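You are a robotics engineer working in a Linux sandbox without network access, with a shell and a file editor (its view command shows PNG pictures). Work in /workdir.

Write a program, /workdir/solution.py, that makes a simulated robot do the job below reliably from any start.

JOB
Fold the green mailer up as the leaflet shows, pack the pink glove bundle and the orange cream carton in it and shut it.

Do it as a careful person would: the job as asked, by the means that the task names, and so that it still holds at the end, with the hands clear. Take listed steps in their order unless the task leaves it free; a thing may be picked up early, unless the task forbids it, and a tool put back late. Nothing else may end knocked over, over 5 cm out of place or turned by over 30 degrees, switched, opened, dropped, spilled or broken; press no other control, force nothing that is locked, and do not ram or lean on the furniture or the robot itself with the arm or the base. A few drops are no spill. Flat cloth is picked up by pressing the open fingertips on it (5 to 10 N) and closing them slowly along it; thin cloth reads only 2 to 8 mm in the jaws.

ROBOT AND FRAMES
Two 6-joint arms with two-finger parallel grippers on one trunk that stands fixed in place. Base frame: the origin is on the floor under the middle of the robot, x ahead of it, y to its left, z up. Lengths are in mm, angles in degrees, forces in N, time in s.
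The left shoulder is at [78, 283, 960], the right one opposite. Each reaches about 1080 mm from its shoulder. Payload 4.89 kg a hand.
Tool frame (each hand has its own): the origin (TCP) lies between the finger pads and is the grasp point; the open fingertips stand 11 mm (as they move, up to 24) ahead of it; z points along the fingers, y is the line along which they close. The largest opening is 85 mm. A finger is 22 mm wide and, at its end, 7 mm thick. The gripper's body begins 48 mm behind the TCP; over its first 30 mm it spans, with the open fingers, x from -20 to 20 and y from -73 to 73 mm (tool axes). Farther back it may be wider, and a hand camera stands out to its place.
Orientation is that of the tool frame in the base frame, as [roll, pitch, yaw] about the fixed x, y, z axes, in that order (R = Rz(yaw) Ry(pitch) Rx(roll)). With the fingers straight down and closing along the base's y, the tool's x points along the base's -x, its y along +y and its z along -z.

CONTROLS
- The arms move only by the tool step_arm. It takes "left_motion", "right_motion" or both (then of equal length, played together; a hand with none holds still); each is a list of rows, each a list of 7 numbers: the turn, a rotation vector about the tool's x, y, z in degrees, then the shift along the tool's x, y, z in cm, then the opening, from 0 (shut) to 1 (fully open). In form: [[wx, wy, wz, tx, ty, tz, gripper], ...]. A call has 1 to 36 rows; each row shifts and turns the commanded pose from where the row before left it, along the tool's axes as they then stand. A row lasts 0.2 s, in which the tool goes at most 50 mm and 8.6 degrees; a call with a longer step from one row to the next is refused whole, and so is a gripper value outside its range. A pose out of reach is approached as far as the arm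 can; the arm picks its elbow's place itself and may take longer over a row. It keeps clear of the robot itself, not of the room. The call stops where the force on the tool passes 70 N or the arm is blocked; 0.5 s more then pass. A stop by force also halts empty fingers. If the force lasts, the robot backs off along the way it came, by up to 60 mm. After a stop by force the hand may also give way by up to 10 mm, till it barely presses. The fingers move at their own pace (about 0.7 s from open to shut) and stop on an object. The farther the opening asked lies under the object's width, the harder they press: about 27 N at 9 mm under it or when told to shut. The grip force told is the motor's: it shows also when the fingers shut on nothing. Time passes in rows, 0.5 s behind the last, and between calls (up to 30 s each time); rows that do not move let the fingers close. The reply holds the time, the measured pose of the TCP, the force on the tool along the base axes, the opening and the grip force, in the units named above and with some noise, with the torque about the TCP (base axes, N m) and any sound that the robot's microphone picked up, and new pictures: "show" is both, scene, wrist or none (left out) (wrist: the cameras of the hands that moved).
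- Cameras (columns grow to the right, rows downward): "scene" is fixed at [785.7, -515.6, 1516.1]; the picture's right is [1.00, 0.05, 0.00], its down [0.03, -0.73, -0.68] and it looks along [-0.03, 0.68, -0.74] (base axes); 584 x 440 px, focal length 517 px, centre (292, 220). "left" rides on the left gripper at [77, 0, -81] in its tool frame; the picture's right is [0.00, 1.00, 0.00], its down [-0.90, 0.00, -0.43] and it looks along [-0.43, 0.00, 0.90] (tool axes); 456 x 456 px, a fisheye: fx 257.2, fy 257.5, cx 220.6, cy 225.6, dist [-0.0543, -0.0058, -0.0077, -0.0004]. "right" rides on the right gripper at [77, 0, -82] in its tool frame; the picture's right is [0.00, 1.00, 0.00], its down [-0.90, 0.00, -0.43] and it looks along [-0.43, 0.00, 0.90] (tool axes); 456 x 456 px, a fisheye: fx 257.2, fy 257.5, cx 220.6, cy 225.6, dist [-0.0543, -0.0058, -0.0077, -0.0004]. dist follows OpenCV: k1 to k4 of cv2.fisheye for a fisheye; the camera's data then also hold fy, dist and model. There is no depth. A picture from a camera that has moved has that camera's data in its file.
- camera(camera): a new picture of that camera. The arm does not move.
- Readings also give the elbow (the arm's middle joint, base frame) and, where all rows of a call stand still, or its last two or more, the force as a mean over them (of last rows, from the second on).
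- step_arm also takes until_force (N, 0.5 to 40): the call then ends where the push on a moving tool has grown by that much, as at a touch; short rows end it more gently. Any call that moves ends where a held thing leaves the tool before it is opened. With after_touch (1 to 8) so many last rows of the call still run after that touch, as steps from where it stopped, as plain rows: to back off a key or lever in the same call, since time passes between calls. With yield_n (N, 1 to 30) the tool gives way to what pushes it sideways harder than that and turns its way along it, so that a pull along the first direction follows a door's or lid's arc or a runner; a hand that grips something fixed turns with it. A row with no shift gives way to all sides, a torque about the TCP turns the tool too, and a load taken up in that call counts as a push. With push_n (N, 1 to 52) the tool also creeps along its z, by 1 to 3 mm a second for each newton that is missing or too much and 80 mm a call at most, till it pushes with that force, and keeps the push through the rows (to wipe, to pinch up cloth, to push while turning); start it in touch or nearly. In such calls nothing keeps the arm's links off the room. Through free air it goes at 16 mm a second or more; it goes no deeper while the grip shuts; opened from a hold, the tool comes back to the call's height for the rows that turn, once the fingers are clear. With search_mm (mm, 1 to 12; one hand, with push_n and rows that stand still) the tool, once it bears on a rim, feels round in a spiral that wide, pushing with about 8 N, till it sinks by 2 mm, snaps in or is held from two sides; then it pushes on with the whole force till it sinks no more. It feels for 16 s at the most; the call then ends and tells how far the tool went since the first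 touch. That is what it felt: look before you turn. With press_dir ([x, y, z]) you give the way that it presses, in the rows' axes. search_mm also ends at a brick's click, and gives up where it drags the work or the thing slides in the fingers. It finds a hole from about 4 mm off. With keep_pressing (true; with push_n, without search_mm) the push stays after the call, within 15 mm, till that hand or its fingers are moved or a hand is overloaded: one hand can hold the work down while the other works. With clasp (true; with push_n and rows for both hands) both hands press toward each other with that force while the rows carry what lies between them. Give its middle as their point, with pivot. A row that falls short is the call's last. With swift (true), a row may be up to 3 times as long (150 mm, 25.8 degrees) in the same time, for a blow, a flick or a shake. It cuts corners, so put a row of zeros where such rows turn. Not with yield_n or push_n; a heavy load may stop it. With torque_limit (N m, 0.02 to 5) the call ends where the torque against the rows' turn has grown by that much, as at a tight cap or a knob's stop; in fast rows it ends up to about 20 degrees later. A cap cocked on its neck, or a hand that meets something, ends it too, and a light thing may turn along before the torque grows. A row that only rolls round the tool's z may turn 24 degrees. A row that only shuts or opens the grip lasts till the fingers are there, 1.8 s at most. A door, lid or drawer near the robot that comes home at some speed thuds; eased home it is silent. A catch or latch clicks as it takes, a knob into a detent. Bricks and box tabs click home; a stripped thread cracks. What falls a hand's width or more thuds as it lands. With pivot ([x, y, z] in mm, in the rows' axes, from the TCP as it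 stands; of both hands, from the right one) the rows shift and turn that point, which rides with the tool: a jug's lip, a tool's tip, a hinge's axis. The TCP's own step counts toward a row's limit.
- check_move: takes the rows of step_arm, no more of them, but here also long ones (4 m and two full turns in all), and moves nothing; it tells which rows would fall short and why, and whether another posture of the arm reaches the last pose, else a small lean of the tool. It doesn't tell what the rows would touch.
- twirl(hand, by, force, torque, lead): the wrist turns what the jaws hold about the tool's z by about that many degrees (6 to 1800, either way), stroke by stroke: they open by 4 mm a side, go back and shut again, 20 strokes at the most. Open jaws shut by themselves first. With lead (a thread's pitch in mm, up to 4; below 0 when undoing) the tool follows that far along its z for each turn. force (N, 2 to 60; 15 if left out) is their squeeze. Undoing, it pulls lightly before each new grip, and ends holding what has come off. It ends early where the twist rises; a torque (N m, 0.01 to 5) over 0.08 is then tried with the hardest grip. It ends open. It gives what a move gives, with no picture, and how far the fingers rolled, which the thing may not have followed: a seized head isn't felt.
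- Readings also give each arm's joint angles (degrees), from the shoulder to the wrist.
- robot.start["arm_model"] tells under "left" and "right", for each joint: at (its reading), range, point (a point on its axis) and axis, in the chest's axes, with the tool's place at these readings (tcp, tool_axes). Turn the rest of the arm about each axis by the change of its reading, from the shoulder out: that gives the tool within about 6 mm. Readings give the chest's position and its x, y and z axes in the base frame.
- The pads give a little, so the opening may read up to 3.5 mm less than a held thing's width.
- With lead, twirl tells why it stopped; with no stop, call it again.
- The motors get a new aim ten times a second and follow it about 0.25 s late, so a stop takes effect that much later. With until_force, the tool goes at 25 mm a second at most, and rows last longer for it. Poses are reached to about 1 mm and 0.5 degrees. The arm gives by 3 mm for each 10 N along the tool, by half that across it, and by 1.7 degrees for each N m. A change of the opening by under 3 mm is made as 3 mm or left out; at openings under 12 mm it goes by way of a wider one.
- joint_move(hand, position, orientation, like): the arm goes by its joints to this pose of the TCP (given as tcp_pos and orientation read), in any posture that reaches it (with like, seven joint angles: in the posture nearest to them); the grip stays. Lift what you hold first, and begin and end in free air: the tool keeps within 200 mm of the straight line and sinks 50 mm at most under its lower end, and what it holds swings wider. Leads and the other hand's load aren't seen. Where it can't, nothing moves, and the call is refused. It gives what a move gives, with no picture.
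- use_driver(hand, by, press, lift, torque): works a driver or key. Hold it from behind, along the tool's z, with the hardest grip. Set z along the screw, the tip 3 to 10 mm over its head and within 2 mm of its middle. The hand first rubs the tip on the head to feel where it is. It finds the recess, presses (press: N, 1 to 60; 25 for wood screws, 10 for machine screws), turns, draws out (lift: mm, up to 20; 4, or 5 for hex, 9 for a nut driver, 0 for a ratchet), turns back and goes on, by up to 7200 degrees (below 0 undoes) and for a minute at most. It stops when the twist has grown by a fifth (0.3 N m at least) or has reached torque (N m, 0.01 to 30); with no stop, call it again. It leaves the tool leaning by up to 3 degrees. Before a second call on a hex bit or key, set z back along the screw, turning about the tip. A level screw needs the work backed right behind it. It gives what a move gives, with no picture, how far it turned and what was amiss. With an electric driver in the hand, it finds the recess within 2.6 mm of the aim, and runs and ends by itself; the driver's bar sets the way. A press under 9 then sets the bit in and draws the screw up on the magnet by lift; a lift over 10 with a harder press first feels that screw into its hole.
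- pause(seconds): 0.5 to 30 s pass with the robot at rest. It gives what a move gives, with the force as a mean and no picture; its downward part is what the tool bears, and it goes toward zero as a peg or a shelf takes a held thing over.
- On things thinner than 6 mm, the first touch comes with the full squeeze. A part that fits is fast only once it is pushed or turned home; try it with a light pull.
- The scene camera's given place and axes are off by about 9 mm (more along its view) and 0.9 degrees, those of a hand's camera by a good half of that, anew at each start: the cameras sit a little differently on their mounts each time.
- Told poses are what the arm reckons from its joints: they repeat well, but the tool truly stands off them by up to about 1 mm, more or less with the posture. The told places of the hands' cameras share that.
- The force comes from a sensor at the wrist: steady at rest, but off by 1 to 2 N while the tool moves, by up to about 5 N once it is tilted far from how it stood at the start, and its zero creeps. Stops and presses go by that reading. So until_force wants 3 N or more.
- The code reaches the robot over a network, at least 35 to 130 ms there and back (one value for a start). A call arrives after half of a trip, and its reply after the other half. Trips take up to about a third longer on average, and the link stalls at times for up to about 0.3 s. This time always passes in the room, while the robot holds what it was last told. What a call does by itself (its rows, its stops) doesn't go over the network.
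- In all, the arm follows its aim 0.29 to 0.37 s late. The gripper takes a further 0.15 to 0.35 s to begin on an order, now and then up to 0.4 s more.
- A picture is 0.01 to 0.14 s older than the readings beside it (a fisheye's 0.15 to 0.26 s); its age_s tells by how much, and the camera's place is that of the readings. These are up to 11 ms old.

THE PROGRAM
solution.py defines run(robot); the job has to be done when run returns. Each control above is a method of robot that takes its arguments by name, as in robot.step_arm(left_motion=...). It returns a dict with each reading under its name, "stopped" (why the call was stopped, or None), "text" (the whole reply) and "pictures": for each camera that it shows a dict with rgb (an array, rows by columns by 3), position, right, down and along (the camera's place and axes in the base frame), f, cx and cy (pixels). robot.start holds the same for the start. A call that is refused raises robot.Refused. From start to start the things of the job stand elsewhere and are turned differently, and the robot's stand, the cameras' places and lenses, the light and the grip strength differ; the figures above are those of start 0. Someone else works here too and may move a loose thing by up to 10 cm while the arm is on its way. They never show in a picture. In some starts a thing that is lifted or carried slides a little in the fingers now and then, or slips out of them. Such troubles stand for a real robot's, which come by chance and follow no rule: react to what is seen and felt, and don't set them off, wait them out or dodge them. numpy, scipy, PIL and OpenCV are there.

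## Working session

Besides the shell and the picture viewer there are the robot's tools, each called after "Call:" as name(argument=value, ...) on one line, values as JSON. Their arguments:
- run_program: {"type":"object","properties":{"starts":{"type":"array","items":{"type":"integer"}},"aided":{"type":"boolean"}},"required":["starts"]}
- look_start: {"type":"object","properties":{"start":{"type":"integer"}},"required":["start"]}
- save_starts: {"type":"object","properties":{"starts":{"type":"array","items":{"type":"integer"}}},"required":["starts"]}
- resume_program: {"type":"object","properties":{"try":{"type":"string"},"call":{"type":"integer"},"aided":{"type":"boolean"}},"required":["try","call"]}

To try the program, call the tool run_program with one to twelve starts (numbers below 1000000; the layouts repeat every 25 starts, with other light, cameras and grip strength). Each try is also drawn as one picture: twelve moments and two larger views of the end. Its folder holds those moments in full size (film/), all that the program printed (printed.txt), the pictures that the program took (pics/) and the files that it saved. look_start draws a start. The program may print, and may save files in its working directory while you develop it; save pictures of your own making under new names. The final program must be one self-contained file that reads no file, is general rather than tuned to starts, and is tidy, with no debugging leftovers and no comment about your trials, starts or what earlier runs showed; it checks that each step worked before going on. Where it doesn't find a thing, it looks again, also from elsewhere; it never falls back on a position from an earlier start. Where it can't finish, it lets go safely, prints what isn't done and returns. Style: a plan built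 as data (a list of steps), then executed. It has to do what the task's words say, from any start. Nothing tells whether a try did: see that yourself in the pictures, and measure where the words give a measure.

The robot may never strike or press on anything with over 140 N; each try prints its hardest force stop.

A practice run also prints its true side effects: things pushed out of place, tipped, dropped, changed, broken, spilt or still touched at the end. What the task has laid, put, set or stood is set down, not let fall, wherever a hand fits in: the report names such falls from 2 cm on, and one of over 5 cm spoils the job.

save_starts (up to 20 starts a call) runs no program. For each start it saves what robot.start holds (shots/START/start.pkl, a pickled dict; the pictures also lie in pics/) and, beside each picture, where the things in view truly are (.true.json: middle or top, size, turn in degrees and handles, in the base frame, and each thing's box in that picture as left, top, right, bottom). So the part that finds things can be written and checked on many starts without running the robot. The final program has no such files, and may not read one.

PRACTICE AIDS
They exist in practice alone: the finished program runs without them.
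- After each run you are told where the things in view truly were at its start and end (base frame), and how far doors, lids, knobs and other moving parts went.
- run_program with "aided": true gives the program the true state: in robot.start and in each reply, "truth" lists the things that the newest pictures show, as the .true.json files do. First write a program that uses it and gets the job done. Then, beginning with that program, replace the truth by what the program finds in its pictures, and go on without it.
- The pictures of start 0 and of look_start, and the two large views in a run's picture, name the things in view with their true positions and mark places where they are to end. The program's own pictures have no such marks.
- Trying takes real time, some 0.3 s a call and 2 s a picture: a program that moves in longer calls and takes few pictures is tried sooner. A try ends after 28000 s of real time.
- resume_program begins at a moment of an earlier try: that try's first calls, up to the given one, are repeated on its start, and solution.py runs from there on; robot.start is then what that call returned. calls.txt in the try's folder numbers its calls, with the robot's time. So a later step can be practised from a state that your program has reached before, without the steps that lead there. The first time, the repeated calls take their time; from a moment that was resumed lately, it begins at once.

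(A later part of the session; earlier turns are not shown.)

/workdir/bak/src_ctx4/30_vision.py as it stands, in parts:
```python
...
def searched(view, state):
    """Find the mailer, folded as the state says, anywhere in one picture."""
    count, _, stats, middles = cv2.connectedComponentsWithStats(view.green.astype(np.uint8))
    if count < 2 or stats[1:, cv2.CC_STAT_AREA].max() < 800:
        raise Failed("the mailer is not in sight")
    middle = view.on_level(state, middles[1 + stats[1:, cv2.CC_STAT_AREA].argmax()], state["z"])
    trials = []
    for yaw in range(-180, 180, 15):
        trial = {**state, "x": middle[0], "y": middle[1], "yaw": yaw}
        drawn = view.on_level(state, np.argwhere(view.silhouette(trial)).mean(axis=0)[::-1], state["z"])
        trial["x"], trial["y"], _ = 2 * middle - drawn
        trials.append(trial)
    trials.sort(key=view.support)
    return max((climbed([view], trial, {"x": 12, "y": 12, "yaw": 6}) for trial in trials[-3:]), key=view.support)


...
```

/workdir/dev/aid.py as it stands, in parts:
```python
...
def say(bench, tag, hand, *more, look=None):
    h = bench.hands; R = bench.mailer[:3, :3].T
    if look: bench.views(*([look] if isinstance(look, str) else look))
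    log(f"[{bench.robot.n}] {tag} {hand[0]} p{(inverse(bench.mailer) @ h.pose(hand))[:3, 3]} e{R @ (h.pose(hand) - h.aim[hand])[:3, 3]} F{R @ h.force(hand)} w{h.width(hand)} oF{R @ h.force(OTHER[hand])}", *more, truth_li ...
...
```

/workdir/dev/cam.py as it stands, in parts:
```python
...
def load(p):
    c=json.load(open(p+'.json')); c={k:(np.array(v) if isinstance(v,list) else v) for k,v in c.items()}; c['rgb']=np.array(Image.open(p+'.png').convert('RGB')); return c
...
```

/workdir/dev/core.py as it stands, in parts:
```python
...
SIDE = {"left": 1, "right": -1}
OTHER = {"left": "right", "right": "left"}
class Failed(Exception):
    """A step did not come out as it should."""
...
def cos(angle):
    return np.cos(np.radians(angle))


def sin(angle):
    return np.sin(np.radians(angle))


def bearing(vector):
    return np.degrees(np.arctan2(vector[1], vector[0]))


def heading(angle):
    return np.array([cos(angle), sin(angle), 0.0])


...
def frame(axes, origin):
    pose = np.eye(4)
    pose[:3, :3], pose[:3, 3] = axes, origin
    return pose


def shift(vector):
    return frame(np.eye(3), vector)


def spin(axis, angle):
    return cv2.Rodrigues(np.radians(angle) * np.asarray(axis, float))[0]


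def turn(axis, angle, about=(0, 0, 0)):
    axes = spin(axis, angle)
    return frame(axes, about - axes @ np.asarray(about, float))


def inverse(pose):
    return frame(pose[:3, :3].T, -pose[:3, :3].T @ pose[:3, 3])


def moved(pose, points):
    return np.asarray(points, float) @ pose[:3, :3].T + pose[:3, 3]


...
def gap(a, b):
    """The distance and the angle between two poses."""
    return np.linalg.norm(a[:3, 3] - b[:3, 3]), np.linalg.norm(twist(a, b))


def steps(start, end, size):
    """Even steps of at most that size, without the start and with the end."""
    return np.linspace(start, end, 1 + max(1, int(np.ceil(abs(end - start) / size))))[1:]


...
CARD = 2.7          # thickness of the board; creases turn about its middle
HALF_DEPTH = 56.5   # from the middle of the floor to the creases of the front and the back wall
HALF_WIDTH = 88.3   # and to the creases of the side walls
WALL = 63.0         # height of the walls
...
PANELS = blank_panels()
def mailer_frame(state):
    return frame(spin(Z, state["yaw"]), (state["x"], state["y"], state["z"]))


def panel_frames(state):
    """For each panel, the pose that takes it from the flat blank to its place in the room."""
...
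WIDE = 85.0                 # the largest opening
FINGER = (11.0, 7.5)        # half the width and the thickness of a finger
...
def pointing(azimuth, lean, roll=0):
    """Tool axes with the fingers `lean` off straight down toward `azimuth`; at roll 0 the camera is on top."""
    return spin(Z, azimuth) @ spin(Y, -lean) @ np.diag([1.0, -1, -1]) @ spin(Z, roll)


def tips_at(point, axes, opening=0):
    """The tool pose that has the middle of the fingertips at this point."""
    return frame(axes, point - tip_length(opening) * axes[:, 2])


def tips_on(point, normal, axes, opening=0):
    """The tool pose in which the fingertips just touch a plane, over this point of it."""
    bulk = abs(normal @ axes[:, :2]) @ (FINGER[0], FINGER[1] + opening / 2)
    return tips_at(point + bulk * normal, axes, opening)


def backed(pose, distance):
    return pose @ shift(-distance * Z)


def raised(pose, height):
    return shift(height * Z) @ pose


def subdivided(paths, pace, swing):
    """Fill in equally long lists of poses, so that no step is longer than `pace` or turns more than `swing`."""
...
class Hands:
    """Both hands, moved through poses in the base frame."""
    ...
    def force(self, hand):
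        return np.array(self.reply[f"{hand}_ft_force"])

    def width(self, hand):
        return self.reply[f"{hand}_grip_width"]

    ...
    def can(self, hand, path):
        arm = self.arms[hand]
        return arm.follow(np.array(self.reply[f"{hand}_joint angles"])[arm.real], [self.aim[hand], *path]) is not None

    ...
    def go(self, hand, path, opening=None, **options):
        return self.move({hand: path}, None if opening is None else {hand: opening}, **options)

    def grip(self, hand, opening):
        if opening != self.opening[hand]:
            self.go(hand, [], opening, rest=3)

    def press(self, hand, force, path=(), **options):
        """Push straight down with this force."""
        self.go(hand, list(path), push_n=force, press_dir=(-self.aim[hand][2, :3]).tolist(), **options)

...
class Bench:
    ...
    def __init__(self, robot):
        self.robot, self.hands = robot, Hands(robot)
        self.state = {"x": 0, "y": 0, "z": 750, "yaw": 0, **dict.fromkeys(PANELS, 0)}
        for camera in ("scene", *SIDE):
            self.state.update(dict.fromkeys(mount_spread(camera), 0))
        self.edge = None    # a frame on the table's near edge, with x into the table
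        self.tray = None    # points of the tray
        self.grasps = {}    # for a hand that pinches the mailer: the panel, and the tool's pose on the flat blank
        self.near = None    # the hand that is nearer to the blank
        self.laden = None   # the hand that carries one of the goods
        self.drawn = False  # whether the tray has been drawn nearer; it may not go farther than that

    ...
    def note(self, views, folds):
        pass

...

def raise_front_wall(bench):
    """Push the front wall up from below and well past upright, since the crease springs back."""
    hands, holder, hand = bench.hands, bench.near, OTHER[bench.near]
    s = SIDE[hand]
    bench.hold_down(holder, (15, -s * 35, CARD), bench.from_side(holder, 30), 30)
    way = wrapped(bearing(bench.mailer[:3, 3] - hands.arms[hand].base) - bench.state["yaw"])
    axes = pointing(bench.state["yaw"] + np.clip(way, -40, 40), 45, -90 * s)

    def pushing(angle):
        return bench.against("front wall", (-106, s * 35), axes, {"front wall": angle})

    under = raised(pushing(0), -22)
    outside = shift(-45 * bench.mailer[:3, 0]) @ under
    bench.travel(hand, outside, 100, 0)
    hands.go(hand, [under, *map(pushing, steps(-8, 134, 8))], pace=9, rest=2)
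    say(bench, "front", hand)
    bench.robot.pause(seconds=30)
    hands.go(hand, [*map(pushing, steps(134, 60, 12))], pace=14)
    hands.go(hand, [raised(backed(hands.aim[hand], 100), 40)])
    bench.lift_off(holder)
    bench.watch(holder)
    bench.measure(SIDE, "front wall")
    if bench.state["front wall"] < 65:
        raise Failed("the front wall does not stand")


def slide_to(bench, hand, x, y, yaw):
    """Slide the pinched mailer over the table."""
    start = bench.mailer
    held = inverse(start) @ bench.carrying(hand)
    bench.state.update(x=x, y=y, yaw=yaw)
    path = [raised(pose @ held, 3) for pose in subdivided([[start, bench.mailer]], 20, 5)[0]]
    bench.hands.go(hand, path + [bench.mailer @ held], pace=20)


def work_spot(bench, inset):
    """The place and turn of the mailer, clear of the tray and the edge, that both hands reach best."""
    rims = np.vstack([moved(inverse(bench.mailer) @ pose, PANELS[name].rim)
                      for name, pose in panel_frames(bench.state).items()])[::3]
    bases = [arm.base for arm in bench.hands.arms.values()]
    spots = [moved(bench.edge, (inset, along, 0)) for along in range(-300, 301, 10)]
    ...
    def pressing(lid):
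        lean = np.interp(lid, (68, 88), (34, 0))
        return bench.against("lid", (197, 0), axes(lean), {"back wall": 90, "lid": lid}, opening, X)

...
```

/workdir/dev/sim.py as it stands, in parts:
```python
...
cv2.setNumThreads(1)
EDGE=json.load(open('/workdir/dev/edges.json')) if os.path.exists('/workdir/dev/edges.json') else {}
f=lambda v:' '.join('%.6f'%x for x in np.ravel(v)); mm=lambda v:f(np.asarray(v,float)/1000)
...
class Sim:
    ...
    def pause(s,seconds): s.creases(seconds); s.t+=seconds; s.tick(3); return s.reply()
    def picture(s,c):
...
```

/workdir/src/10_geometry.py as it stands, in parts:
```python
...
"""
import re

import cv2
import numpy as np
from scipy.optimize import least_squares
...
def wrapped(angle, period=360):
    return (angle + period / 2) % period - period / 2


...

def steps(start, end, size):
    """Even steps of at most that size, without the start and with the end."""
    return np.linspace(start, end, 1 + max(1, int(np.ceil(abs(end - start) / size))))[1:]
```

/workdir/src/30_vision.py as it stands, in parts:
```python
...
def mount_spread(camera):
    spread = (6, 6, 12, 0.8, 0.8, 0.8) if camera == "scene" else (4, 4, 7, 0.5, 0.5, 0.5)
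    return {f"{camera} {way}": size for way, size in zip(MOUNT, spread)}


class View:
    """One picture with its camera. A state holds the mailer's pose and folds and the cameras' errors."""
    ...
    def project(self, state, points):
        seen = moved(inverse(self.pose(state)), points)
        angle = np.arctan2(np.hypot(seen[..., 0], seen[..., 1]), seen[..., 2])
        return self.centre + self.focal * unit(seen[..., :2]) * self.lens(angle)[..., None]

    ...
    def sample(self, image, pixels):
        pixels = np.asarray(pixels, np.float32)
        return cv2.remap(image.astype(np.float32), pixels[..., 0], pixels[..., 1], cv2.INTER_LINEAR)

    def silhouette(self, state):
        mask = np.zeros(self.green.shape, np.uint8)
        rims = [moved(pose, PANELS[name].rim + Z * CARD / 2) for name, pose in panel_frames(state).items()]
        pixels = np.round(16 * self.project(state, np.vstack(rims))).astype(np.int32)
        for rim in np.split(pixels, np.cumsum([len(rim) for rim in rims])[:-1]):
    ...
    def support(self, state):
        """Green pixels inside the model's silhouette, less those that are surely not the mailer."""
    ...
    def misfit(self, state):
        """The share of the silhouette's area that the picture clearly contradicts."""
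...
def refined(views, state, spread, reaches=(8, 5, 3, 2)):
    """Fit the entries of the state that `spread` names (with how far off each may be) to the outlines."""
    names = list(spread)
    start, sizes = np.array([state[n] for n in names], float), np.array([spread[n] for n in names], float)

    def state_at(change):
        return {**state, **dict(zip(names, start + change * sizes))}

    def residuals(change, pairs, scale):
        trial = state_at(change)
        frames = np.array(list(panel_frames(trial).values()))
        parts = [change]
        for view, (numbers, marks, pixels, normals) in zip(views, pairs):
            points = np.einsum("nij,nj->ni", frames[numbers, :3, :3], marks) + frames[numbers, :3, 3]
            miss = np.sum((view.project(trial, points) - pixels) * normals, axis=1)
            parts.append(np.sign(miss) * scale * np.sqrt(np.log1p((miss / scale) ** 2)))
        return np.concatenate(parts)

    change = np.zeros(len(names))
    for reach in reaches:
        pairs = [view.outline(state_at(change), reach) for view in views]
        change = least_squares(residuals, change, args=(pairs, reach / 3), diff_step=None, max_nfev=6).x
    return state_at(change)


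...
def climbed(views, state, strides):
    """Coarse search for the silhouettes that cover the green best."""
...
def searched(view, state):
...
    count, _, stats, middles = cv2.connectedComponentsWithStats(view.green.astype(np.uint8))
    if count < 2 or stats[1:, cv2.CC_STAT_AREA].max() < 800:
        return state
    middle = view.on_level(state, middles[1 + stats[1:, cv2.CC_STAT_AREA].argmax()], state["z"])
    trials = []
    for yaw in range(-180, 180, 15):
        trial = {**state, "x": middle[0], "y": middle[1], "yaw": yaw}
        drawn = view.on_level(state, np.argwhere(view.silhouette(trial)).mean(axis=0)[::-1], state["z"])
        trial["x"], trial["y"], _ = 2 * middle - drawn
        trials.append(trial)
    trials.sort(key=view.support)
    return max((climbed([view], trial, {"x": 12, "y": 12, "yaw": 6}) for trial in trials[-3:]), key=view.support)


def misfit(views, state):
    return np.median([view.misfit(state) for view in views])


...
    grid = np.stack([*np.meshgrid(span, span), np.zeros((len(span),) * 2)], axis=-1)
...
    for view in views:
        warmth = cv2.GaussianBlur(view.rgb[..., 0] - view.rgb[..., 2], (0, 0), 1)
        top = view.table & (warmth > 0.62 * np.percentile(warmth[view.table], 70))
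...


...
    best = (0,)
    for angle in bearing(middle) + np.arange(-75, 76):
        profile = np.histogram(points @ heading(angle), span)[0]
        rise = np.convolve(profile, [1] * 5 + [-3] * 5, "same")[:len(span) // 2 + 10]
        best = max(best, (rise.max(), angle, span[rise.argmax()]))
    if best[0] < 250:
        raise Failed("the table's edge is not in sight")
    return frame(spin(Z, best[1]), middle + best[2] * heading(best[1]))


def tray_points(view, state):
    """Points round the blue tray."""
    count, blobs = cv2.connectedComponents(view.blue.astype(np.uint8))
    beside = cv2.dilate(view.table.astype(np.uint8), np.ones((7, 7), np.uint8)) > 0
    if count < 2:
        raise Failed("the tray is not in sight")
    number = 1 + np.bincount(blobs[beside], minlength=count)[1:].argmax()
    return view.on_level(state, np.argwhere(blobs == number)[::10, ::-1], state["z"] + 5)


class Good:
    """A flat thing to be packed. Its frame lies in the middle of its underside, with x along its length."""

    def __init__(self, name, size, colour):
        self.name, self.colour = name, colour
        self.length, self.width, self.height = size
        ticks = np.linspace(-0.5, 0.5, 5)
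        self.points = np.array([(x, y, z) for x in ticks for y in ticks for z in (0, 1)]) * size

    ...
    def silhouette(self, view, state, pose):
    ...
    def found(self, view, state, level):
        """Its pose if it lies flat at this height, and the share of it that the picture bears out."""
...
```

View /workdir/tmp/a.png

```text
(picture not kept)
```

```bash
cd /workdir
python3 - <<'E'
import json
E=json.load(open('/workdir/dev/edges.json')); json.dump({k:336+50*round((v-336)/50) for k,v in E.items()},open('/workdir/dev/edges.json','w'))
p='/workdir/src/30_vision.py'; s=open(p).read()
a=s.index('def table_edge'); b=s.index('def tray_points')
s=s[:a]+'''def table_points(views, state):
    """Points of the bare table top round the mailer."""
    span = np.arange(-540, 541, 3)
    grid = np.stack([*np.meshgrid(span, span), np.zeros((len(span),) * 2)], axis=-1)
    points, votes = mailer_frame(state)[:3, 3] + grid, 0
    for view in views:
        warmth = cv2.GaussianBlur(view.rgb[..., 0] - view.rgb[..., 2], (0, 0), 1)
        top = view.table & (warmth > 0.62 * np.percentile(warmth[view.table], 70))
        votes = votes + view.sample(top, view.project(state, points))
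    return points[cv2.morphologyEx((votes > 1.5).astype(np.uint8), cv2.MORPH_OPEN, np.ones((3, 3), np.uint8)) > 0]


def table_edge(points, middle):
    """A frame on the table's edge between this place and the robot, with x into the table."""
    span = np.arange(-390, 391, 3)
    points = (points - middle)[np.linalg.norm(points - middle, axis=1) < span[-1]]
    best = (0,)
    for angle in bearing(middle) + np.arange(-75, 76):
        profile = np.histogram(points @ heading(angle), span)[0]
        rise = np.convolve(profile, [1] * 5 + [-3] * 5, "same")[:len(span) // 2 + 10]
        best = max(best, (rise.max(), angle, span[rise.argmax()]))
    if best[0] < 250:
        raise Failed("the table's edge is not in sight")
    return frame(spin(Z, best[1]), middle + best[2] * heading(best[1]))


'''+s[b:]
s=s.replace('''    """Find the mailer, folded as the state says, anywhere in one picture."""''','''    """Find the mailer, folded as the state says, anywhere in one picture. Without green, the state stays."""''')
s=s.replace('''< 800:
        raise Failed("the mailer is not in sight")''','''< 800:
        return state''')
s=s.replace('''def table_points(''','''def misfit(views, state):
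    return np.median([view.misfit(state) for view in views])


def table_points(''')
open(p,'w').write(s)
E
cat > src/50_bench.py <<'E'
# ---------------------------------------------------------------- the workplace

LENS = np.array([77.0, 0, -81])             # a hand's camera, in the tool's frame
GAZE = np.array([-sin(15), 0, cos(15)])     # the middle of what it sees clear of the fingers
TRAY_FLOOR = 4
HANDLES = {     # the panel, the fingertips on its left half, and the hand's lean to that side
    "front wall": ("front wall", (-94, 30), 35),
    "lid": ("lid", (210, 48), 65),
    "lid corner": ("lid", (216, 45), 48),
    "tuck flap": ("tuck flap", (255, 15), 25),
}


class Bench:
    """The hands, and what is known of the mailer, the table and the cameras."""

    def __init__(self, robot):
        self.robot, self.hands = robot, Hands(robot)
        self.state = {"x": 0, "y": 0, "z": 750, "yaw": 0, **dict.fromkeys(PANELS, 0)}
        for camera in ("scene", *SIDE):
            self.state.update(dict.fromkeys(mount_spread(camera), 0))
        self.table = None   # points of the table top
        self.edge = None    # a frame on its near edge, with x into the table
        self.tray = None    # points of the tray
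        self.grasps = {}    # for a hand that pinches the mailer: the panel, and the tool's pose on the flat blank
        self.loads = {}     # for a hand that carries one of the goods: the tool's pose in that thing's frame
        self.stack = CARD   # height of the box's floor with what is packed on it
        self.drawn = False  # whether the tray has been drawn nearer; it may not go farther than that

    @property
    def mailer(self):
        return mailer_frame(self.state)

    @property
    def near_hand(self):
        return min(SIDE, key=lambda hand: np.linalg.norm(self.hands.arms[hand].base - self.mailer[:3, 3]))

    @property
    def tray_hand(self):
        return "right" if moved(inverse(self.edge), self.tray)[:, 1].mean() < 0 else "left"

    def rims(self):
        return np.vstack([moved(pose, PANELS[name].rim) for name, pose in panel_frames(self.state).items()])

    def on_table(self, point, margin):
        around = [point + margin * heading(angle) for angle in range(0, 360, 60)]
        return all(np.linalg.norm(self.table - spot, axis=1).min() < 10 for spot in around)

    def in_box(self, pose):
        return (abs(moved(inverse(self.mailer), pose[:3, 3])[:2]) < (HALF_DEPTH, HALF_WIDTH)).all()

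    # ------------------------------------------------------------ looking

    def views(self, *cameras):
        return [View(camera, self.robot.camera(camera=camera)["pictures"][camera]) for camera in cameras]

    def measure(self, *folds):
        """Look where the mailer lies and how far these creases are folded. Tells how far it has moved."""
        views, before = self.views("scene", *SIDE), self.mailer
        strides, spread = dict.fromkeys(folds, 16), {"x": 10, "y": 10, "yaw": 4, **dict.fromkeys(folds, 15)}
        state = refined(views, climbed(views, self.state, strides), spread)
        if misfit(views, state) > 0.03:
            guesses = [self.state, *(searched(view, self.state) for view in views)]
            guess = max((climbed(views, guess, {"x": 12, "y": 12, "yaw": 6, **strides}) for guess in guesses),
                        key=lambda trial: sum(view.support(trial) for view in views))
            if misfit(views, anew := refined(views, guess, spread)) < 0.7 * misfit(views, state):
                state = anew
        self.state = state
        self.note(views, folds)
        distance, angle = gap(before, self.mailer)
        return distance + 2 * angle

    def sighted(self, good, view):
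        """The pose of one of the goods, in the box, on the tray or on the table, and how well the view bears it out."""
        pose, share = good.found(view, self.state, self.state["z"] + self.stack)
        if pose is None or self.in_box(pose):
            return pose, share
        drawn = good.silhouette(view, self.state, pose)
        around = (cv2.dilate(drawn.astype(np.uint8), np.ones((15, 15), np.uint8)) > 0) & ~drawn
        on_tray = view.blue[around].sum() > 0.3 * around.sum()
        return good.found(view, self.state, self.state["z"] + TRAY_FLOOR * on_tray)

    def lookouts(self, hand, point):
        """Poses within reach, and not cramped, from which a hand's camera sees this point."""
        base, s = self.hands.arms[hand].base, SIDE[hand]
        for aside, lean, roll, distance in ((0, 20, 180, 330), (0, 35, 90, 290), (50, 50, 0, 270),
                                            (0, 0, 180, 330), (90, 40, 0, 270), (90, 20, 90, 300)):
            axes = pointing(bearing(point - base) - s * aside, lean, s * roll)
            pose = frame(axes, point - axes @ (LENS + distance * GAZE))
            wrist = backed(pose, 240)[:3, 3] - base
            if wrist[0] > 100 and np.hypot(*wrist[:2]) > 260 and self.reaches(hand, [pose]):
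                yield pose

    # ------------------------------------------------------------ going places

    def travel(self, hand, goal, height=0, opening=None, **options):
        self.hands.travel(hand, goal, self.state["z"] + height, opening, **options)

    def arrive(self, hand, goal, height, opening, *folds):
        """Travel to goal(), a pose near the loose mailer, and follow if it is no longer where it was."""
        for _ in range(4):
            self.travel(hand, goal(), height, opening)
            if self.measure(*folds) < 12:
                return
        raise Failed("the mailer does not lie still")

    def reaches(self, hand, path):
        route = self.hands.route(hand, path[0])
        return route is not None and self.hands.can(hand, route + path[1:])

    def from_side(self, hand, lean, roll=90, slant=0):
        """Tool axes of a hand that reaches in from its own side of the mailer, with the camera toward the front.

        With a slant, it comes from nearer the front.
        """
        s = SIDE[hand]
        return pointing(self.state["yaw"] - s * (90 - slant), lean, s * roll)

    def watch(self, hand, distance=170):
        """Take a hand out to its own side, from where its camera sees the mailer."""
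        place = moved(self.mailer, (-10, SIDE[hand] * distance, distance))
        self.travel(hand, frame(self.from_side(hand, 50, 0), place), 150, WIDE)

    def park(self, hand):
        self.travel(hand, frame(pointing(180, 0), self.hands.arms[hand].base + (380, 0, 40)), 250, WIDE)

    def lift_off(self, hand, height=100):
        self.hands.go(hand, [raised(self.hands.aim[hand], height)], pace=30, rest=1)

    # ------------------------------------------------------------ handling the card

    def against(self, panel, point, axes, folds=None, opening=0, toward=None):
        """The tool pose whose fingertips touch the outside of a panel, with the creases at these angles.

        With `toward`, only the finger that lies that way (in the mailer's frame) touches it.
        """
        pose = panel_frames({**self.state, **(folds or {})})[panel]
        spot, normal = moved(pose, (*point, 0)), -pose[:3, 2]
        if toward is None:
            return tips_on(spot, normal, axes, opening)
        aside = axes[:, 1] * np.sign(axes[:, 1] @ self.mailer[:3, :3] @ toward) * (opening + FINGER[1]) / 2
        bulk = abs(normal @ axes[:, :2]) @ (FINGER[0], FINGER[1] / 2)
        return tips_at(spot + bulk * normal - aside, axes, opening)

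    def hold_down(self, hand, point, attitude, force, opening=0):
        """Press on this point of the mailer, and keep pressing. The attitude is as for from_side."""
        def touching(height):
            return raised(tips_on(moved(self.mailer, point), Z, self.from_side(hand, *attitude), opening), height)

        self.arrive(hand, lambda: touching(40), 120, opening)
        self.hands.go(hand, [touching(20), touching(3)], pace=10)
        free = self.hands.force(hand)
        self.hands.press(hand, force, rest=6, keep_pressing=True)
        say(self, "holding", hand, (self.hands.pose(hand) - touching(0))[:3, 3])
        if (self.hands.force(hand) - free)[2] < force / 2 or abs(self.hands.pose(hand) - touching(0))[2, 3] > 5:
            raise Failed("the mailer is not held down")

    def hold_rim(self, hand):
        """Lay two fingertips on top of a side wall, which leaves the way free for the lid."""
        self.hold_down(hand, (-8, SIDE[hand] * 83.5, WALL + CARD), (75, 0), 20, 60)

    def pinch(self, hand, handle, approach=True):
        """Take a panel by one of its free edges."""
        hands, s = self.hands, SIDE[hand]
        panel, (x, y), lean = HANDLES[handle]
        along = -PANELS[panel].outward * cos(lean) - s * Y * sin(lean)
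        across = PANELS[panel].outward * sin(lean) - s * Y * cos(lean)
        grasp = tips_at(np.array([x, s * y, CARD / 2]), np.transpose([across, np.cross(along, across), along]))
        self.grasps[hand] = panel, grasp
        if approach:
            self.arrive(hand, lambda: backed(self.carrying(hand), 110), 110, 50, "front wall", "back wall")
            hands.go(hand, [backed(self.carrying(hand), 90)])
        hands.go(hand, [self.carrying(hand)], pace=20)
        hands.grip(hand, 0)
        say(self, "pinched", hand)
        self.check_pinch(hand)

    def check_pinch(self, hand):
        if not 1 < self.hands.width(hand) < 6:
            raise Failed(f"the {self.grasps[hand][0]} is not between the fingers")

    def carrying(self, hand, changes=None):
        """The pose of a pinching hand, were the mailer's state changed so."""
        panel, grasp = self.grasps[hand]
        return panel_frames({**self.state, **(changes or {})})[panel] @ grasp

    def bend(self, hand, folds, **options):
        """Lead the pinched panel so that the creases come to these angles."""
        changes = {crease: angle - self.state[crease] for crease, angle in folds.items()}
        shares = steps(0, 1, 5 / max(1, *map(abs, changes.values())))
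        path = [self.carrying(hand, {c: self.state[c] + share * changes[c] for c in folds}) for share in shares]
        self.hands.go(hand, path, **options)
        self.state.update(folds)
        self.check_pinch(hand)

    def hold_upright(self, hand, handle):
        """Have this hand hold the front wall, or the lid with the back wall, just short of square."""
        panel = HANDLES[handle][0]
        if self.grasps.get(hand, [None])[0] != panel:
            self.free_hands()
            self.pinch(hand, handle)
            self.bend(hand, {"back wall" if panel == "lid" else panel: 87})
            self.measure("front wall", "back wall")

    def let_go(self, hand):
        self.hands.grip(hand, 40)
        self.hands.go(hand, [backed(self.hands.aim[hand], 100)], pace=25)
        del self.grasps[hand]

    def free_hands(self):
        for hand in list(self.grasps):
            self.let_go(hand)
            self.watch(hand)


E
cat > src/60_steps.py <<'E'
# ---------------------------------------------------------------- folding

def survey(bench):
    """Find the blank, true up all three cameras on its outline, and find the table's edge and the tray."""
    whole = {"x": 40, "y": 40, "z": 40, "yaw": 5}
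    for camera in ("scene", *SIDE):
        views = bench.views(camera)
        state = refined(views, searched(views[0], bench.state), whole)
        if misfit(views, state) < 0.1:
            break
    else:
        raise Failed("the flat mailer is not in sight")
    views = []
    for hand in SIDE:
        for pose in islice(bench.lookouts(hand, moved(mailer_frame(state), 30 * X)), 3):
            bench.travel(hand, pose, 130, WIDE)
            views += bench.views(hand)
        bench.park(hand)
    views += bench.views("scene")
    state = climbed(views[:-1], state, {"x": 12, "y": 12, "z": 12, "yaw": 2})
    state = climbed(views[-1:], state, {"scene pitch": 0.6, "scene pan": 0.6})
    for camera in ("scene", *SIDE):
        whole.update(mount_spread(camera))
    state = refined(views, state, whole, (12, 8, 5, 3, 2))
    if max(view.misfit(state) for view in views) > 0.03:
        raise Failed("the pictures do not agree on a flat blank")
    bench.state = state
    bench.note(views, ())
    bare = table_points(views, state)
    bench.edge = table_edge(bare, bench.mailer[:3, 3])
    along = moved(inverse(bench.edge), bare)
    bench.span = np.percentile(along[abs(along[:, 0] - 100) < 70, 1], (1, 99))
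    bench.tray = tray_points(views, state)


def slide_to_edge(bench, hand):
    """Slide the blank under two fingertips till its front wall stands out over the edge, facing the other arm."""
    hands = bench.hands
    tray, middle = moved(inverse(bench.edge), bench.tray)[:, 1], inverse(bench.edge)[1, 3] / 2
    along = max(middle, tray.max() + 270) if tray.mean() < 0 else min(middle, tray.min() - 270)
    goal = bench.edge @ shift((70, along, 0))
    goal = goal @ turn(Z, np.clip(bearing(-moved(inverse(goal), hands.arms[OTHER[hand]].base)), -45, 45))
    tips = tips_at(np.array([10, 0, CARD]), pointing(180, 0), WIDE)
    for _ in range(5):
        bench.arrive(hand, lambda: raised(bench.mailer @ tips, 110), 150, WIDE)
        off = bench.edge[:3, :3].T @ (bench.mailer - goal)[:3, 3]
        if abs(off[0]) < 12 and abs(off[1]) < 30 and gap(goal, bench.mailer)[1] < 12:
            return
        hands.go(hand, [raised(bench.mailer @ tips, 30), raised(bench.mailer @ tips, 4)], pace=25)
        hands.press(hand, 14, rest=6)
        hands.press(hand, 14, [goal @ inverse(bench.mailer) @ hands.aim[hand]], pace=8, swing=3)
        bench.lift_off(hand, 40)
        bench.state.update(x=goal[0, 3], y=goal[1, 3], yaw=bearing(goal[:, 0]))
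    raise Failed("the blank does not slide to the table's edge")
E
echo
```

```text
(no output)
```

```bash
cd /workdir; python3 - <<'E'
p='/workdir/src/30_vision.py'; s=open(p).read()
a=s.index('def table_points'); b=s.index('class Good')
s=s[:a]+'''def patches(views, masks, state):
    """The points round the mailer, at the table's height, that are marked in two pictures or more; patch by patch."""
    span = np.arange(-600, 601, 3)
    points = mailer_frame(state)[:3, 3] + np.stack([*np.meshgrid(span, span), np.zeros((len(span),) * 2)], axis=-1)
    votes = sum(view.sample(mask, view.project(state, points)) for view, mask in zip(views, masks))
    marked = cv2.morphologyEx((votes > 1.5).astype(np.uint8), cv2.MORPH_OPEN, np.ones((3, 3), np.uint8))
    return points[marked > 0], cv2.connectedComponents(marked)[1][marked > 0]


def table_edge(views, state):
    """A frame on the table's edge nearest to the robot, with x into the table."""
    masks = []
    for view in views:
        warmth = cv2.GaussianBlur(view.rgb[..., 0] - view.rgb[..., 2], (0, 0), 1)
        masks.append(view.table & (warmth > 0.62 * np.percentile(np.r_[warmth[view.table], 0], 70)))
    span, middle = np.arange(-390, 391, 3), mailer_frame(state)[:3, 3]
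    points = patches(views, masks, state)[0] - middle
    points = points[np.linalg.norm(points, axis=1) < span[-1]]
    best = (0,)
    for angle in bearing(middle) + np.arange(-75, 76):
        profile = np.histogram(points @ heading(angle), span)[0]
        rise = np.convolve(profile, [1] * 5 + [-3] * 5, "same")[:len(span) // 2 + 10]
        best = max(best, (rise.max(), angle, span[rise.argmax()]))
    if best[0] < 250:
        raise Failed("the table's edge is not in sight")
    return frame(spin(Z, best[1]), middle + best[2] * heading(best[1]))


def tray_points(views, state):
    points, numbers = patches(views, [view.blue for view in views], state)
    if len(points) < 100:
        raise Failed("the tray is not in sight")
    return points[numbers == np.bincount(numbers).argmax()][::5]


'''+s[b:]
open(p,'w').write(s)
p='/workdir/src/50_bench.py'; s=open(p).read()
s=s.replace('''        self.table = None   # points of the table top
        self.edge = None    # a frame on its near edge, with x into the table''','''        self.edge = None    # a frame on the table's near edge, with x into the table''')
a=s.index('    def on_table'); b=s.index('    def in_box'); s=s[:a]+s[b:]
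open(p,'w').write(s)
p='/workdir/src/60_steps.py'; s=open(p).read()
a=s.index('    bare = table_points'); b=s.index('    bench.tray = tray_points'); s=s[:a]+'    bench.edge = table_edge(views, state)\n'+s[b:]
s+='''

def raise_front_wall(bench):
    """Push the front wall up from below and well past upright, since the crease springs back."""
    hands, holder = bench.hands, bench.near_hand
    hand = OTHER[holder]
    s, start = SIDE[hand], bench.state["front wall"] - 8
    if start < 20:
        slide_to_edge(bench, holder)
    bench.hold_down(holder, (15, -s * 35, CARD), (30,), 30)
    lie = inverse(bench.edge) @ bench.mailer
    point = (-106, np.clip(s * 35 + 2 * bearing(lie[:, 0]), -45, 45))
    if start < 20 and moved(lie, (*point, 0))[0] > -18:
        raise Failed("the front wall does not stand out over the table's edge")
    way = wrapped(bearing(moved(bench.mailer, (*point, 0)) - hands.arms[hand].base) - bench.state["yaw"])
    axes = pointing(bench.state["yaw"] + np.clip(1.4 * way, -35, 35), 45, -90 * s)

    def pushing(angle):
        return bench.against("front wall", point, axes, {"front wall": angle})

    under = raised(pushing(start + 8), -22)
    bench.travel(hand, shift(-45 * bench.mailer[:3, 0]) @ under, 100, 0)
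    hands.go(hand, [under, *map(pushing, steps(start, 134, 8))], pace=9, rest=2)
    say(bench, "front", hand)
    bench.robot.pause(seconds=30)
    hands.go(hand, [*map(pushing, steps(134, 60, 12))], pace=14)
    hands.go(hand, [raised(backed(hands.aim[hand], 60), 70)])
    bench.lift_off(holder)
    bench.watch(holder)
    bench.measure("front wall")
    if bench.state["front wall"] < 65:
        raise Failed("the front wall does not stand")


def slide_to(bench, hand, goal):
    """Slide the pinched mailer over the table."""
    held = inverse(bench.mailer) @ bench.carrying(hand)
    path = [raised(pose @ held, 3) for pose in subdivided([[bench.mailer, goal]], 20, 5)[0]]
    bench.hands.go(hand, path + [goal @ held], pace=20)
    bench.state.update(x=goal[0, 3], y=goal[1, 3], yaw=bearing(goal[:, 0]))
    bench.check_pinch(hand)


def work_spot(bench):
    """A place for the mailer, square to the robot and clear of the tray, that both hands reach well."""
    def reach(spot):
        return max(np.linalg.norm((spot - arm.base)[:2]) for arm in bench.hands.arms.values())

    rims = moved(inverse(bench.mailer), bench.rims())
    for inset in range(160, 111, -8):
        spots = [moved(bench.edge, (inset, along, 0)) for along in range(-300, 301, 10)]
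        spots = [spot for spot in spots if clearance(rims + spot, bench.tray) > 35]
        if not spots:
            raise Failed("there is no room to work")
        if min(map(reach, spots)) < 830:
            break
    return shift(min(spots, key=reach))


def slip_under(bench, hand, point, axes, roll, opening=0):
    """Tip the pinched mailer sideways, lay the free fingertips under its raised side and let it down on them."""
    hands, holder, s = bench.hands, OTHER[hand], SIDE[hand]
    under = tips_on(moved(bench.mailer, (*point, 8)), Z, axes, opening)
    bench.travel(hand, shift(s * 45 * bench.mailer[:3, 1]) @ under, 130, opening)
    level = hands.aim[holder]
    far_end = moved(bench.mailer, (0, -s * (218 if bench.state[f"{holder} outer wall"] < 45 else 90), 0))
    tipping = [turn(bench.mailer[:3, 0], s * angle, far_end) @ level for angle in steps(0, roll, 2)]
    hands.go(holder, tipping)
    say(bench, "tipped", holder, look=hand)
    hands.go(hand, [under], pace=15)
    hands.go(holder, [*tipping[::-1], level])


def prop_up_lid(bench, hand):
    """Slide the mailer to the work spot, push the lid up from below while the floor is held, and take hold of it."""
    hands, holder, s = bench.hands, OTHER[hand], SIDE[hand]
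    bench.watch(hand)
    bench.pinch(holder, "front wall")
    slide_to(bench, holder, work_spot(bench))
    bench.watch(hand)
    bench.measure("front wall")
    axes = bench.from_side(hand, 66, 0)

    def pushing(angle, opening=50):
        return bench.against("lid", (186, s * 110), axes, {"back wall": angle}, opening, X)

    slip_under(bench, hand, (157, s * 110), axes, 11, 50)   # one finger under the wing, one in the gap before it
    bench.let_go(holder)
    bench.hold_down(holder, (-12, 0, CARD), (24, 120, 30), 25, 0, "back wall")
    hands.go(hand, [*map(pushing, steps(10, 88, 5))], pace=15)
    hands.go(hand, [pushing(88, 16)], 16, pace=6, rest=2)
    say(bench, "back 90", hand, look=hand)
    bench.state["back wall"] = 90
    bench.pinch(hand, "lid", approach=False)
    bench.lift_off(holder)
    bench.watch(holder)


def raise_back_wall(bench):
    """Take the lid and bend the back wall well over with it, so that it springs back to about upright."""
    hand = OTHER[bench.tray_hand]
    if bench.state["back wall"] < 30:
        prop_up_lid(bench, hand)
    else:
        bench.pinch(hand, "lid")
    bench.bend(hand, {"back wall": 137}, rest=1)
    say(bench, "back 137", hand, look=OTHER[hand])
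    bench.robot.pause(seconds=30)
    bench.bend(hand, {"back wall": 87})
    bench.measure("front wall", "back wall")
    if bench.state["back wall"] < 75:
        raise Failed("the back wall does not stand")


def fold_in(bench, hand, flap, handle):
    """Push an ear or a wing round and well past square, while the other hand holds what it hangs on."""
    hands, s, name = bench.hands, SIDE[hand], f"{hand} {flap}"
    bench.hold_upright(OTHER[hand], handle)
    point = ({"front ear": -84, "back ear": 84, "lid wing": 182}[flap], PANELS[name].crease[1] + s * 36)

    def pushing(angle):
        axes = bench.from_side(hand, 57, slant=np.interp(angle, (0, 70), (0, 28)) * (point[0] > 0))
        return bench.against(name, point, axes, {name: angle})

    bench.travel(hand, shift(s * 60 * bench.mailer[:3, 1]) @ pushing(-15), 150, 0)
    hands.go(hand, [pushing(-15), *map(pushing, steps(-15, 160, 10))], pace=12, rest=2)
    say(bench, f"{name} pushed", hand, look=hand)
    bench.robot.pause(seconds=10)
    hands.go(hand, [*map(pushing, steps(160, 70, 15)), backed(pushing(70), 100)], pace=20)
    bench.watch(hand)
    bench.state[name] = 90
    bench.measure(name)
    if bench.state[name] < 75:
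        raise Failed(f"the {name} does not stay in")


def roll_side(bench, hand):
    """Raise a side wall from below, push its inner half over the ears and press its tabs into the floor."""
    hands, s = bench.hands, SIDE[hand]
    outer, top, inner = (f"{hand} {name}" for name in ("outer wall", "wall top", "inner wall"))
    bench.hold_upright(OTHER[hand], "lid")
    for lean in (0, 10, 20, 30):    # a far hand has to lean in from the front
        tilt = spin(bench.mailer[:3, 1], -lean)
        upright = tilt @ bench.from_side(hand, 0)
        if bench.reaches(hand, [frame(upright, moved(bench.mailer, (0, -s * 20, 130)))]):
            break

    def raising(angle):
        axes = bench.from_side(hand, np.interp(angle, (10, 65), (55, 0)))
        axes = spin(bench.mailer[:3, 1], np.interp(angle, (30, 65), (0, -lean))) @ axes
        end = (np.interp(angle, (45, 65), (-32, -15)), s * 218.6, 0)
        rim = moved(panel_frames({**bench.state, outer: angle})[inner], end)
        return tips_at(rim + axes @ (0, s * FINGER[1], 19), axes)

    def rolling(angle):
        folds = {outer: 91, top: angle / 2, inner: angle / 2}
        return bench.against(inner, (-15, s * 198), upright, folds, WIDE, -s * Y)

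    astride = tips_at(moved(bench.mailer, (-15, s * 85, 38)), upright, WIDE)
    outward, start = shift(s * 35 * bench.mailer[:3, 1]), max(10, bench.state[outer] - 5)
    if bench.state[top] + bench.state[inner] < 40:
        if start > 10:
            bench.travel(hand, outward @ raising(start), 150, 0)
        else:
            slip_under(bench, hand, (-32, s * 198), bench.from_side(hand, 55), 9)
        hands.go(hand, [*map(raising, steps(start, 65, 5))], pace=14, rest=1)
        hands.grip(hand, WIDE)
        hands.go(hand, [*map(rolling, steps(-10, 100, 10))], pace=8)
    else:
        bench.travel(hand, outward @ raised(astride, 70), 150, WIDE)
    hands.go(hand, [astride], pace=8, rest=1)
    hands.grip(hand, 0)
    say(bench, "squeeze", hand, look=hand)
    snug = hands.width(hand) + 0.6
    if not 7 < snug < 14:
        raise Failed(f"the {hand} wall is not doubled over between the fingers")
    hands.grip(hand, 16)
    leaning = tips_at(moved(bench.mailer, (34, s * 85, 30)), pointing(bench.state["yaw"], 43, 180))
    hands.go(hand, [leaning], pace=8, rest=1)
    hands.grip(hand, snug)
    hands.heard = ""
    hands.press(hand, 35, rest=8)     # the palm bears on the wall's top, the jaws guide it
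    say(bench, "pressed", hand, look=hand)
    hands.grip(hand, 30)
    bench.lift_off(hand)
    if "click" not in hands.heard:
        raise Failed(f"the tabs of the {hand} wall did not click home")
    bench.state.update({outer: 90, top: 90, inner: 90, "front wall": 87, f"{hand} front ear": 90, f"{hand} back ear": 90})
    bench.watch(hand)
    bench.measure("front wall")


def fold_flap(bench):
    """Crease the tuck flap, and lean the lid back so that a hand fits into the box."""
    hand = bench.near_hand
    bench.free_hands()
    bench.measure("back wall", "lid")
    bench.hold_rim(OTHER[hand])
    bench.pinch(hand, "tuck flap")
    bench.bend(hand, {"back wall": 85, "lid": -45, "tuck flap": 100}, rest=4)
    say(bench, "flap", hand, look=("scene", hand))
    bench.bend(hand, {"back wall": 89, "lid": -21, "tuck flap": 55})
    bench.free_hands()
    bench.lift_off(OTHER[hand])
    bench.watch(OTHER[hand])
    bench.measure("lid", "tuck flap")
    if bench.state["tuck flap"] < 30 or bench.state["lid"] > -10:
        raise Failed("the flap is not creased or the lid does not lean back")


def shut_lid(bench):
    """Take the lid's front fold between the open jaws, steer the flap in behind the front wall and press it home."""
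    hands, hand, opening = bench.hands, bench.near_hand, 38
    bench.measure("lid", "tuck flap")
    if bench.state["lid"] > 10:
        fold_flap(bench)
    bench.hold_rim(OTHER[hand])
    start = bench.state["lid"]

    def axes(lean):
        return pointing(bench.state["yaw"], lean, -90 * SIDE[hand])

    def cradling(lid):
        folds = {"back wall": 90, "lid": lid, "tuck flap": np.interp(lid - start, (0, 32), (bench.state["tuck flap"], 112))}
        return bench.against("tuck flap", (261, 0), axes(max(0, lid - 34)), folds, opening, -X)

    def pressing(lid):
        lean = np.interp(lid, (68, 88), (34, 0))
        return bench.against("lid", (197, 0), axes(lean), {"back wall": 90, "lid": lid}, opening, X)

    bench.travel(hand, raised(cradling(start), 30), 250, opening)
    hands.go(hand, [*map(cradling, steps(start - 3, 68, 3)), *map(pressing, steps(68, 88, 2))], pace=8, rest=1)
    say(bench, "lid 88", hand, look=OTHER[hand])
    hands.press(hand, 10, rest=6)
    say(bench, "pressed", hand, look=OTHER[hand])
    home = abs(hands.pose(hand) - pressing(91))[2, 3] < 5
    bench.lift_off(hand)
    bench.state.update({"back wall": 90, "lid": 90, "tuck flap": 90})
    bench.watch(hand)
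    bench.measure("lid")
    bench.lift_off(OTHER[hand])
    bench.watch(OTHER[hand])
    bench.robot.pause(seconds=5)
    bench.measure("lid")
    if not home or bench.state["lid"] < 78:
        raise Failed("the lid does not stay shut")


'''
open(p,'w').write(s)
p='/workdir/src/50_bench.py'; s=open(p).read()
s=s.replace('def hold_down(self, hand, point, attitude, force, opening=0):','def hold_down(self, hand, point, attitude, force, opening=0, *folds):').replace('lambda: touching(40), 120, opening)','lambda: touching(40), 120, opening, *folds)')
open(p,'w').write(s)
p='/workdir/src/10_geometry.py'; s=open(p).read()
s=s.replace('import re\n','import re\nfrom contextlib import suppress\nfrom itertools import islice, product\n')
s=s.replace('''def steps(''','''def clearance(points, others):
    """The least distance, seen from above, between two sets of points."""
    return np.linalg.norm(np.atleast_2d(points)[:, None, :2] - others[:, :2], axis=2).min()


def steps(''')
open(p,'w').write(s)
E
```

```text
(no output)
```

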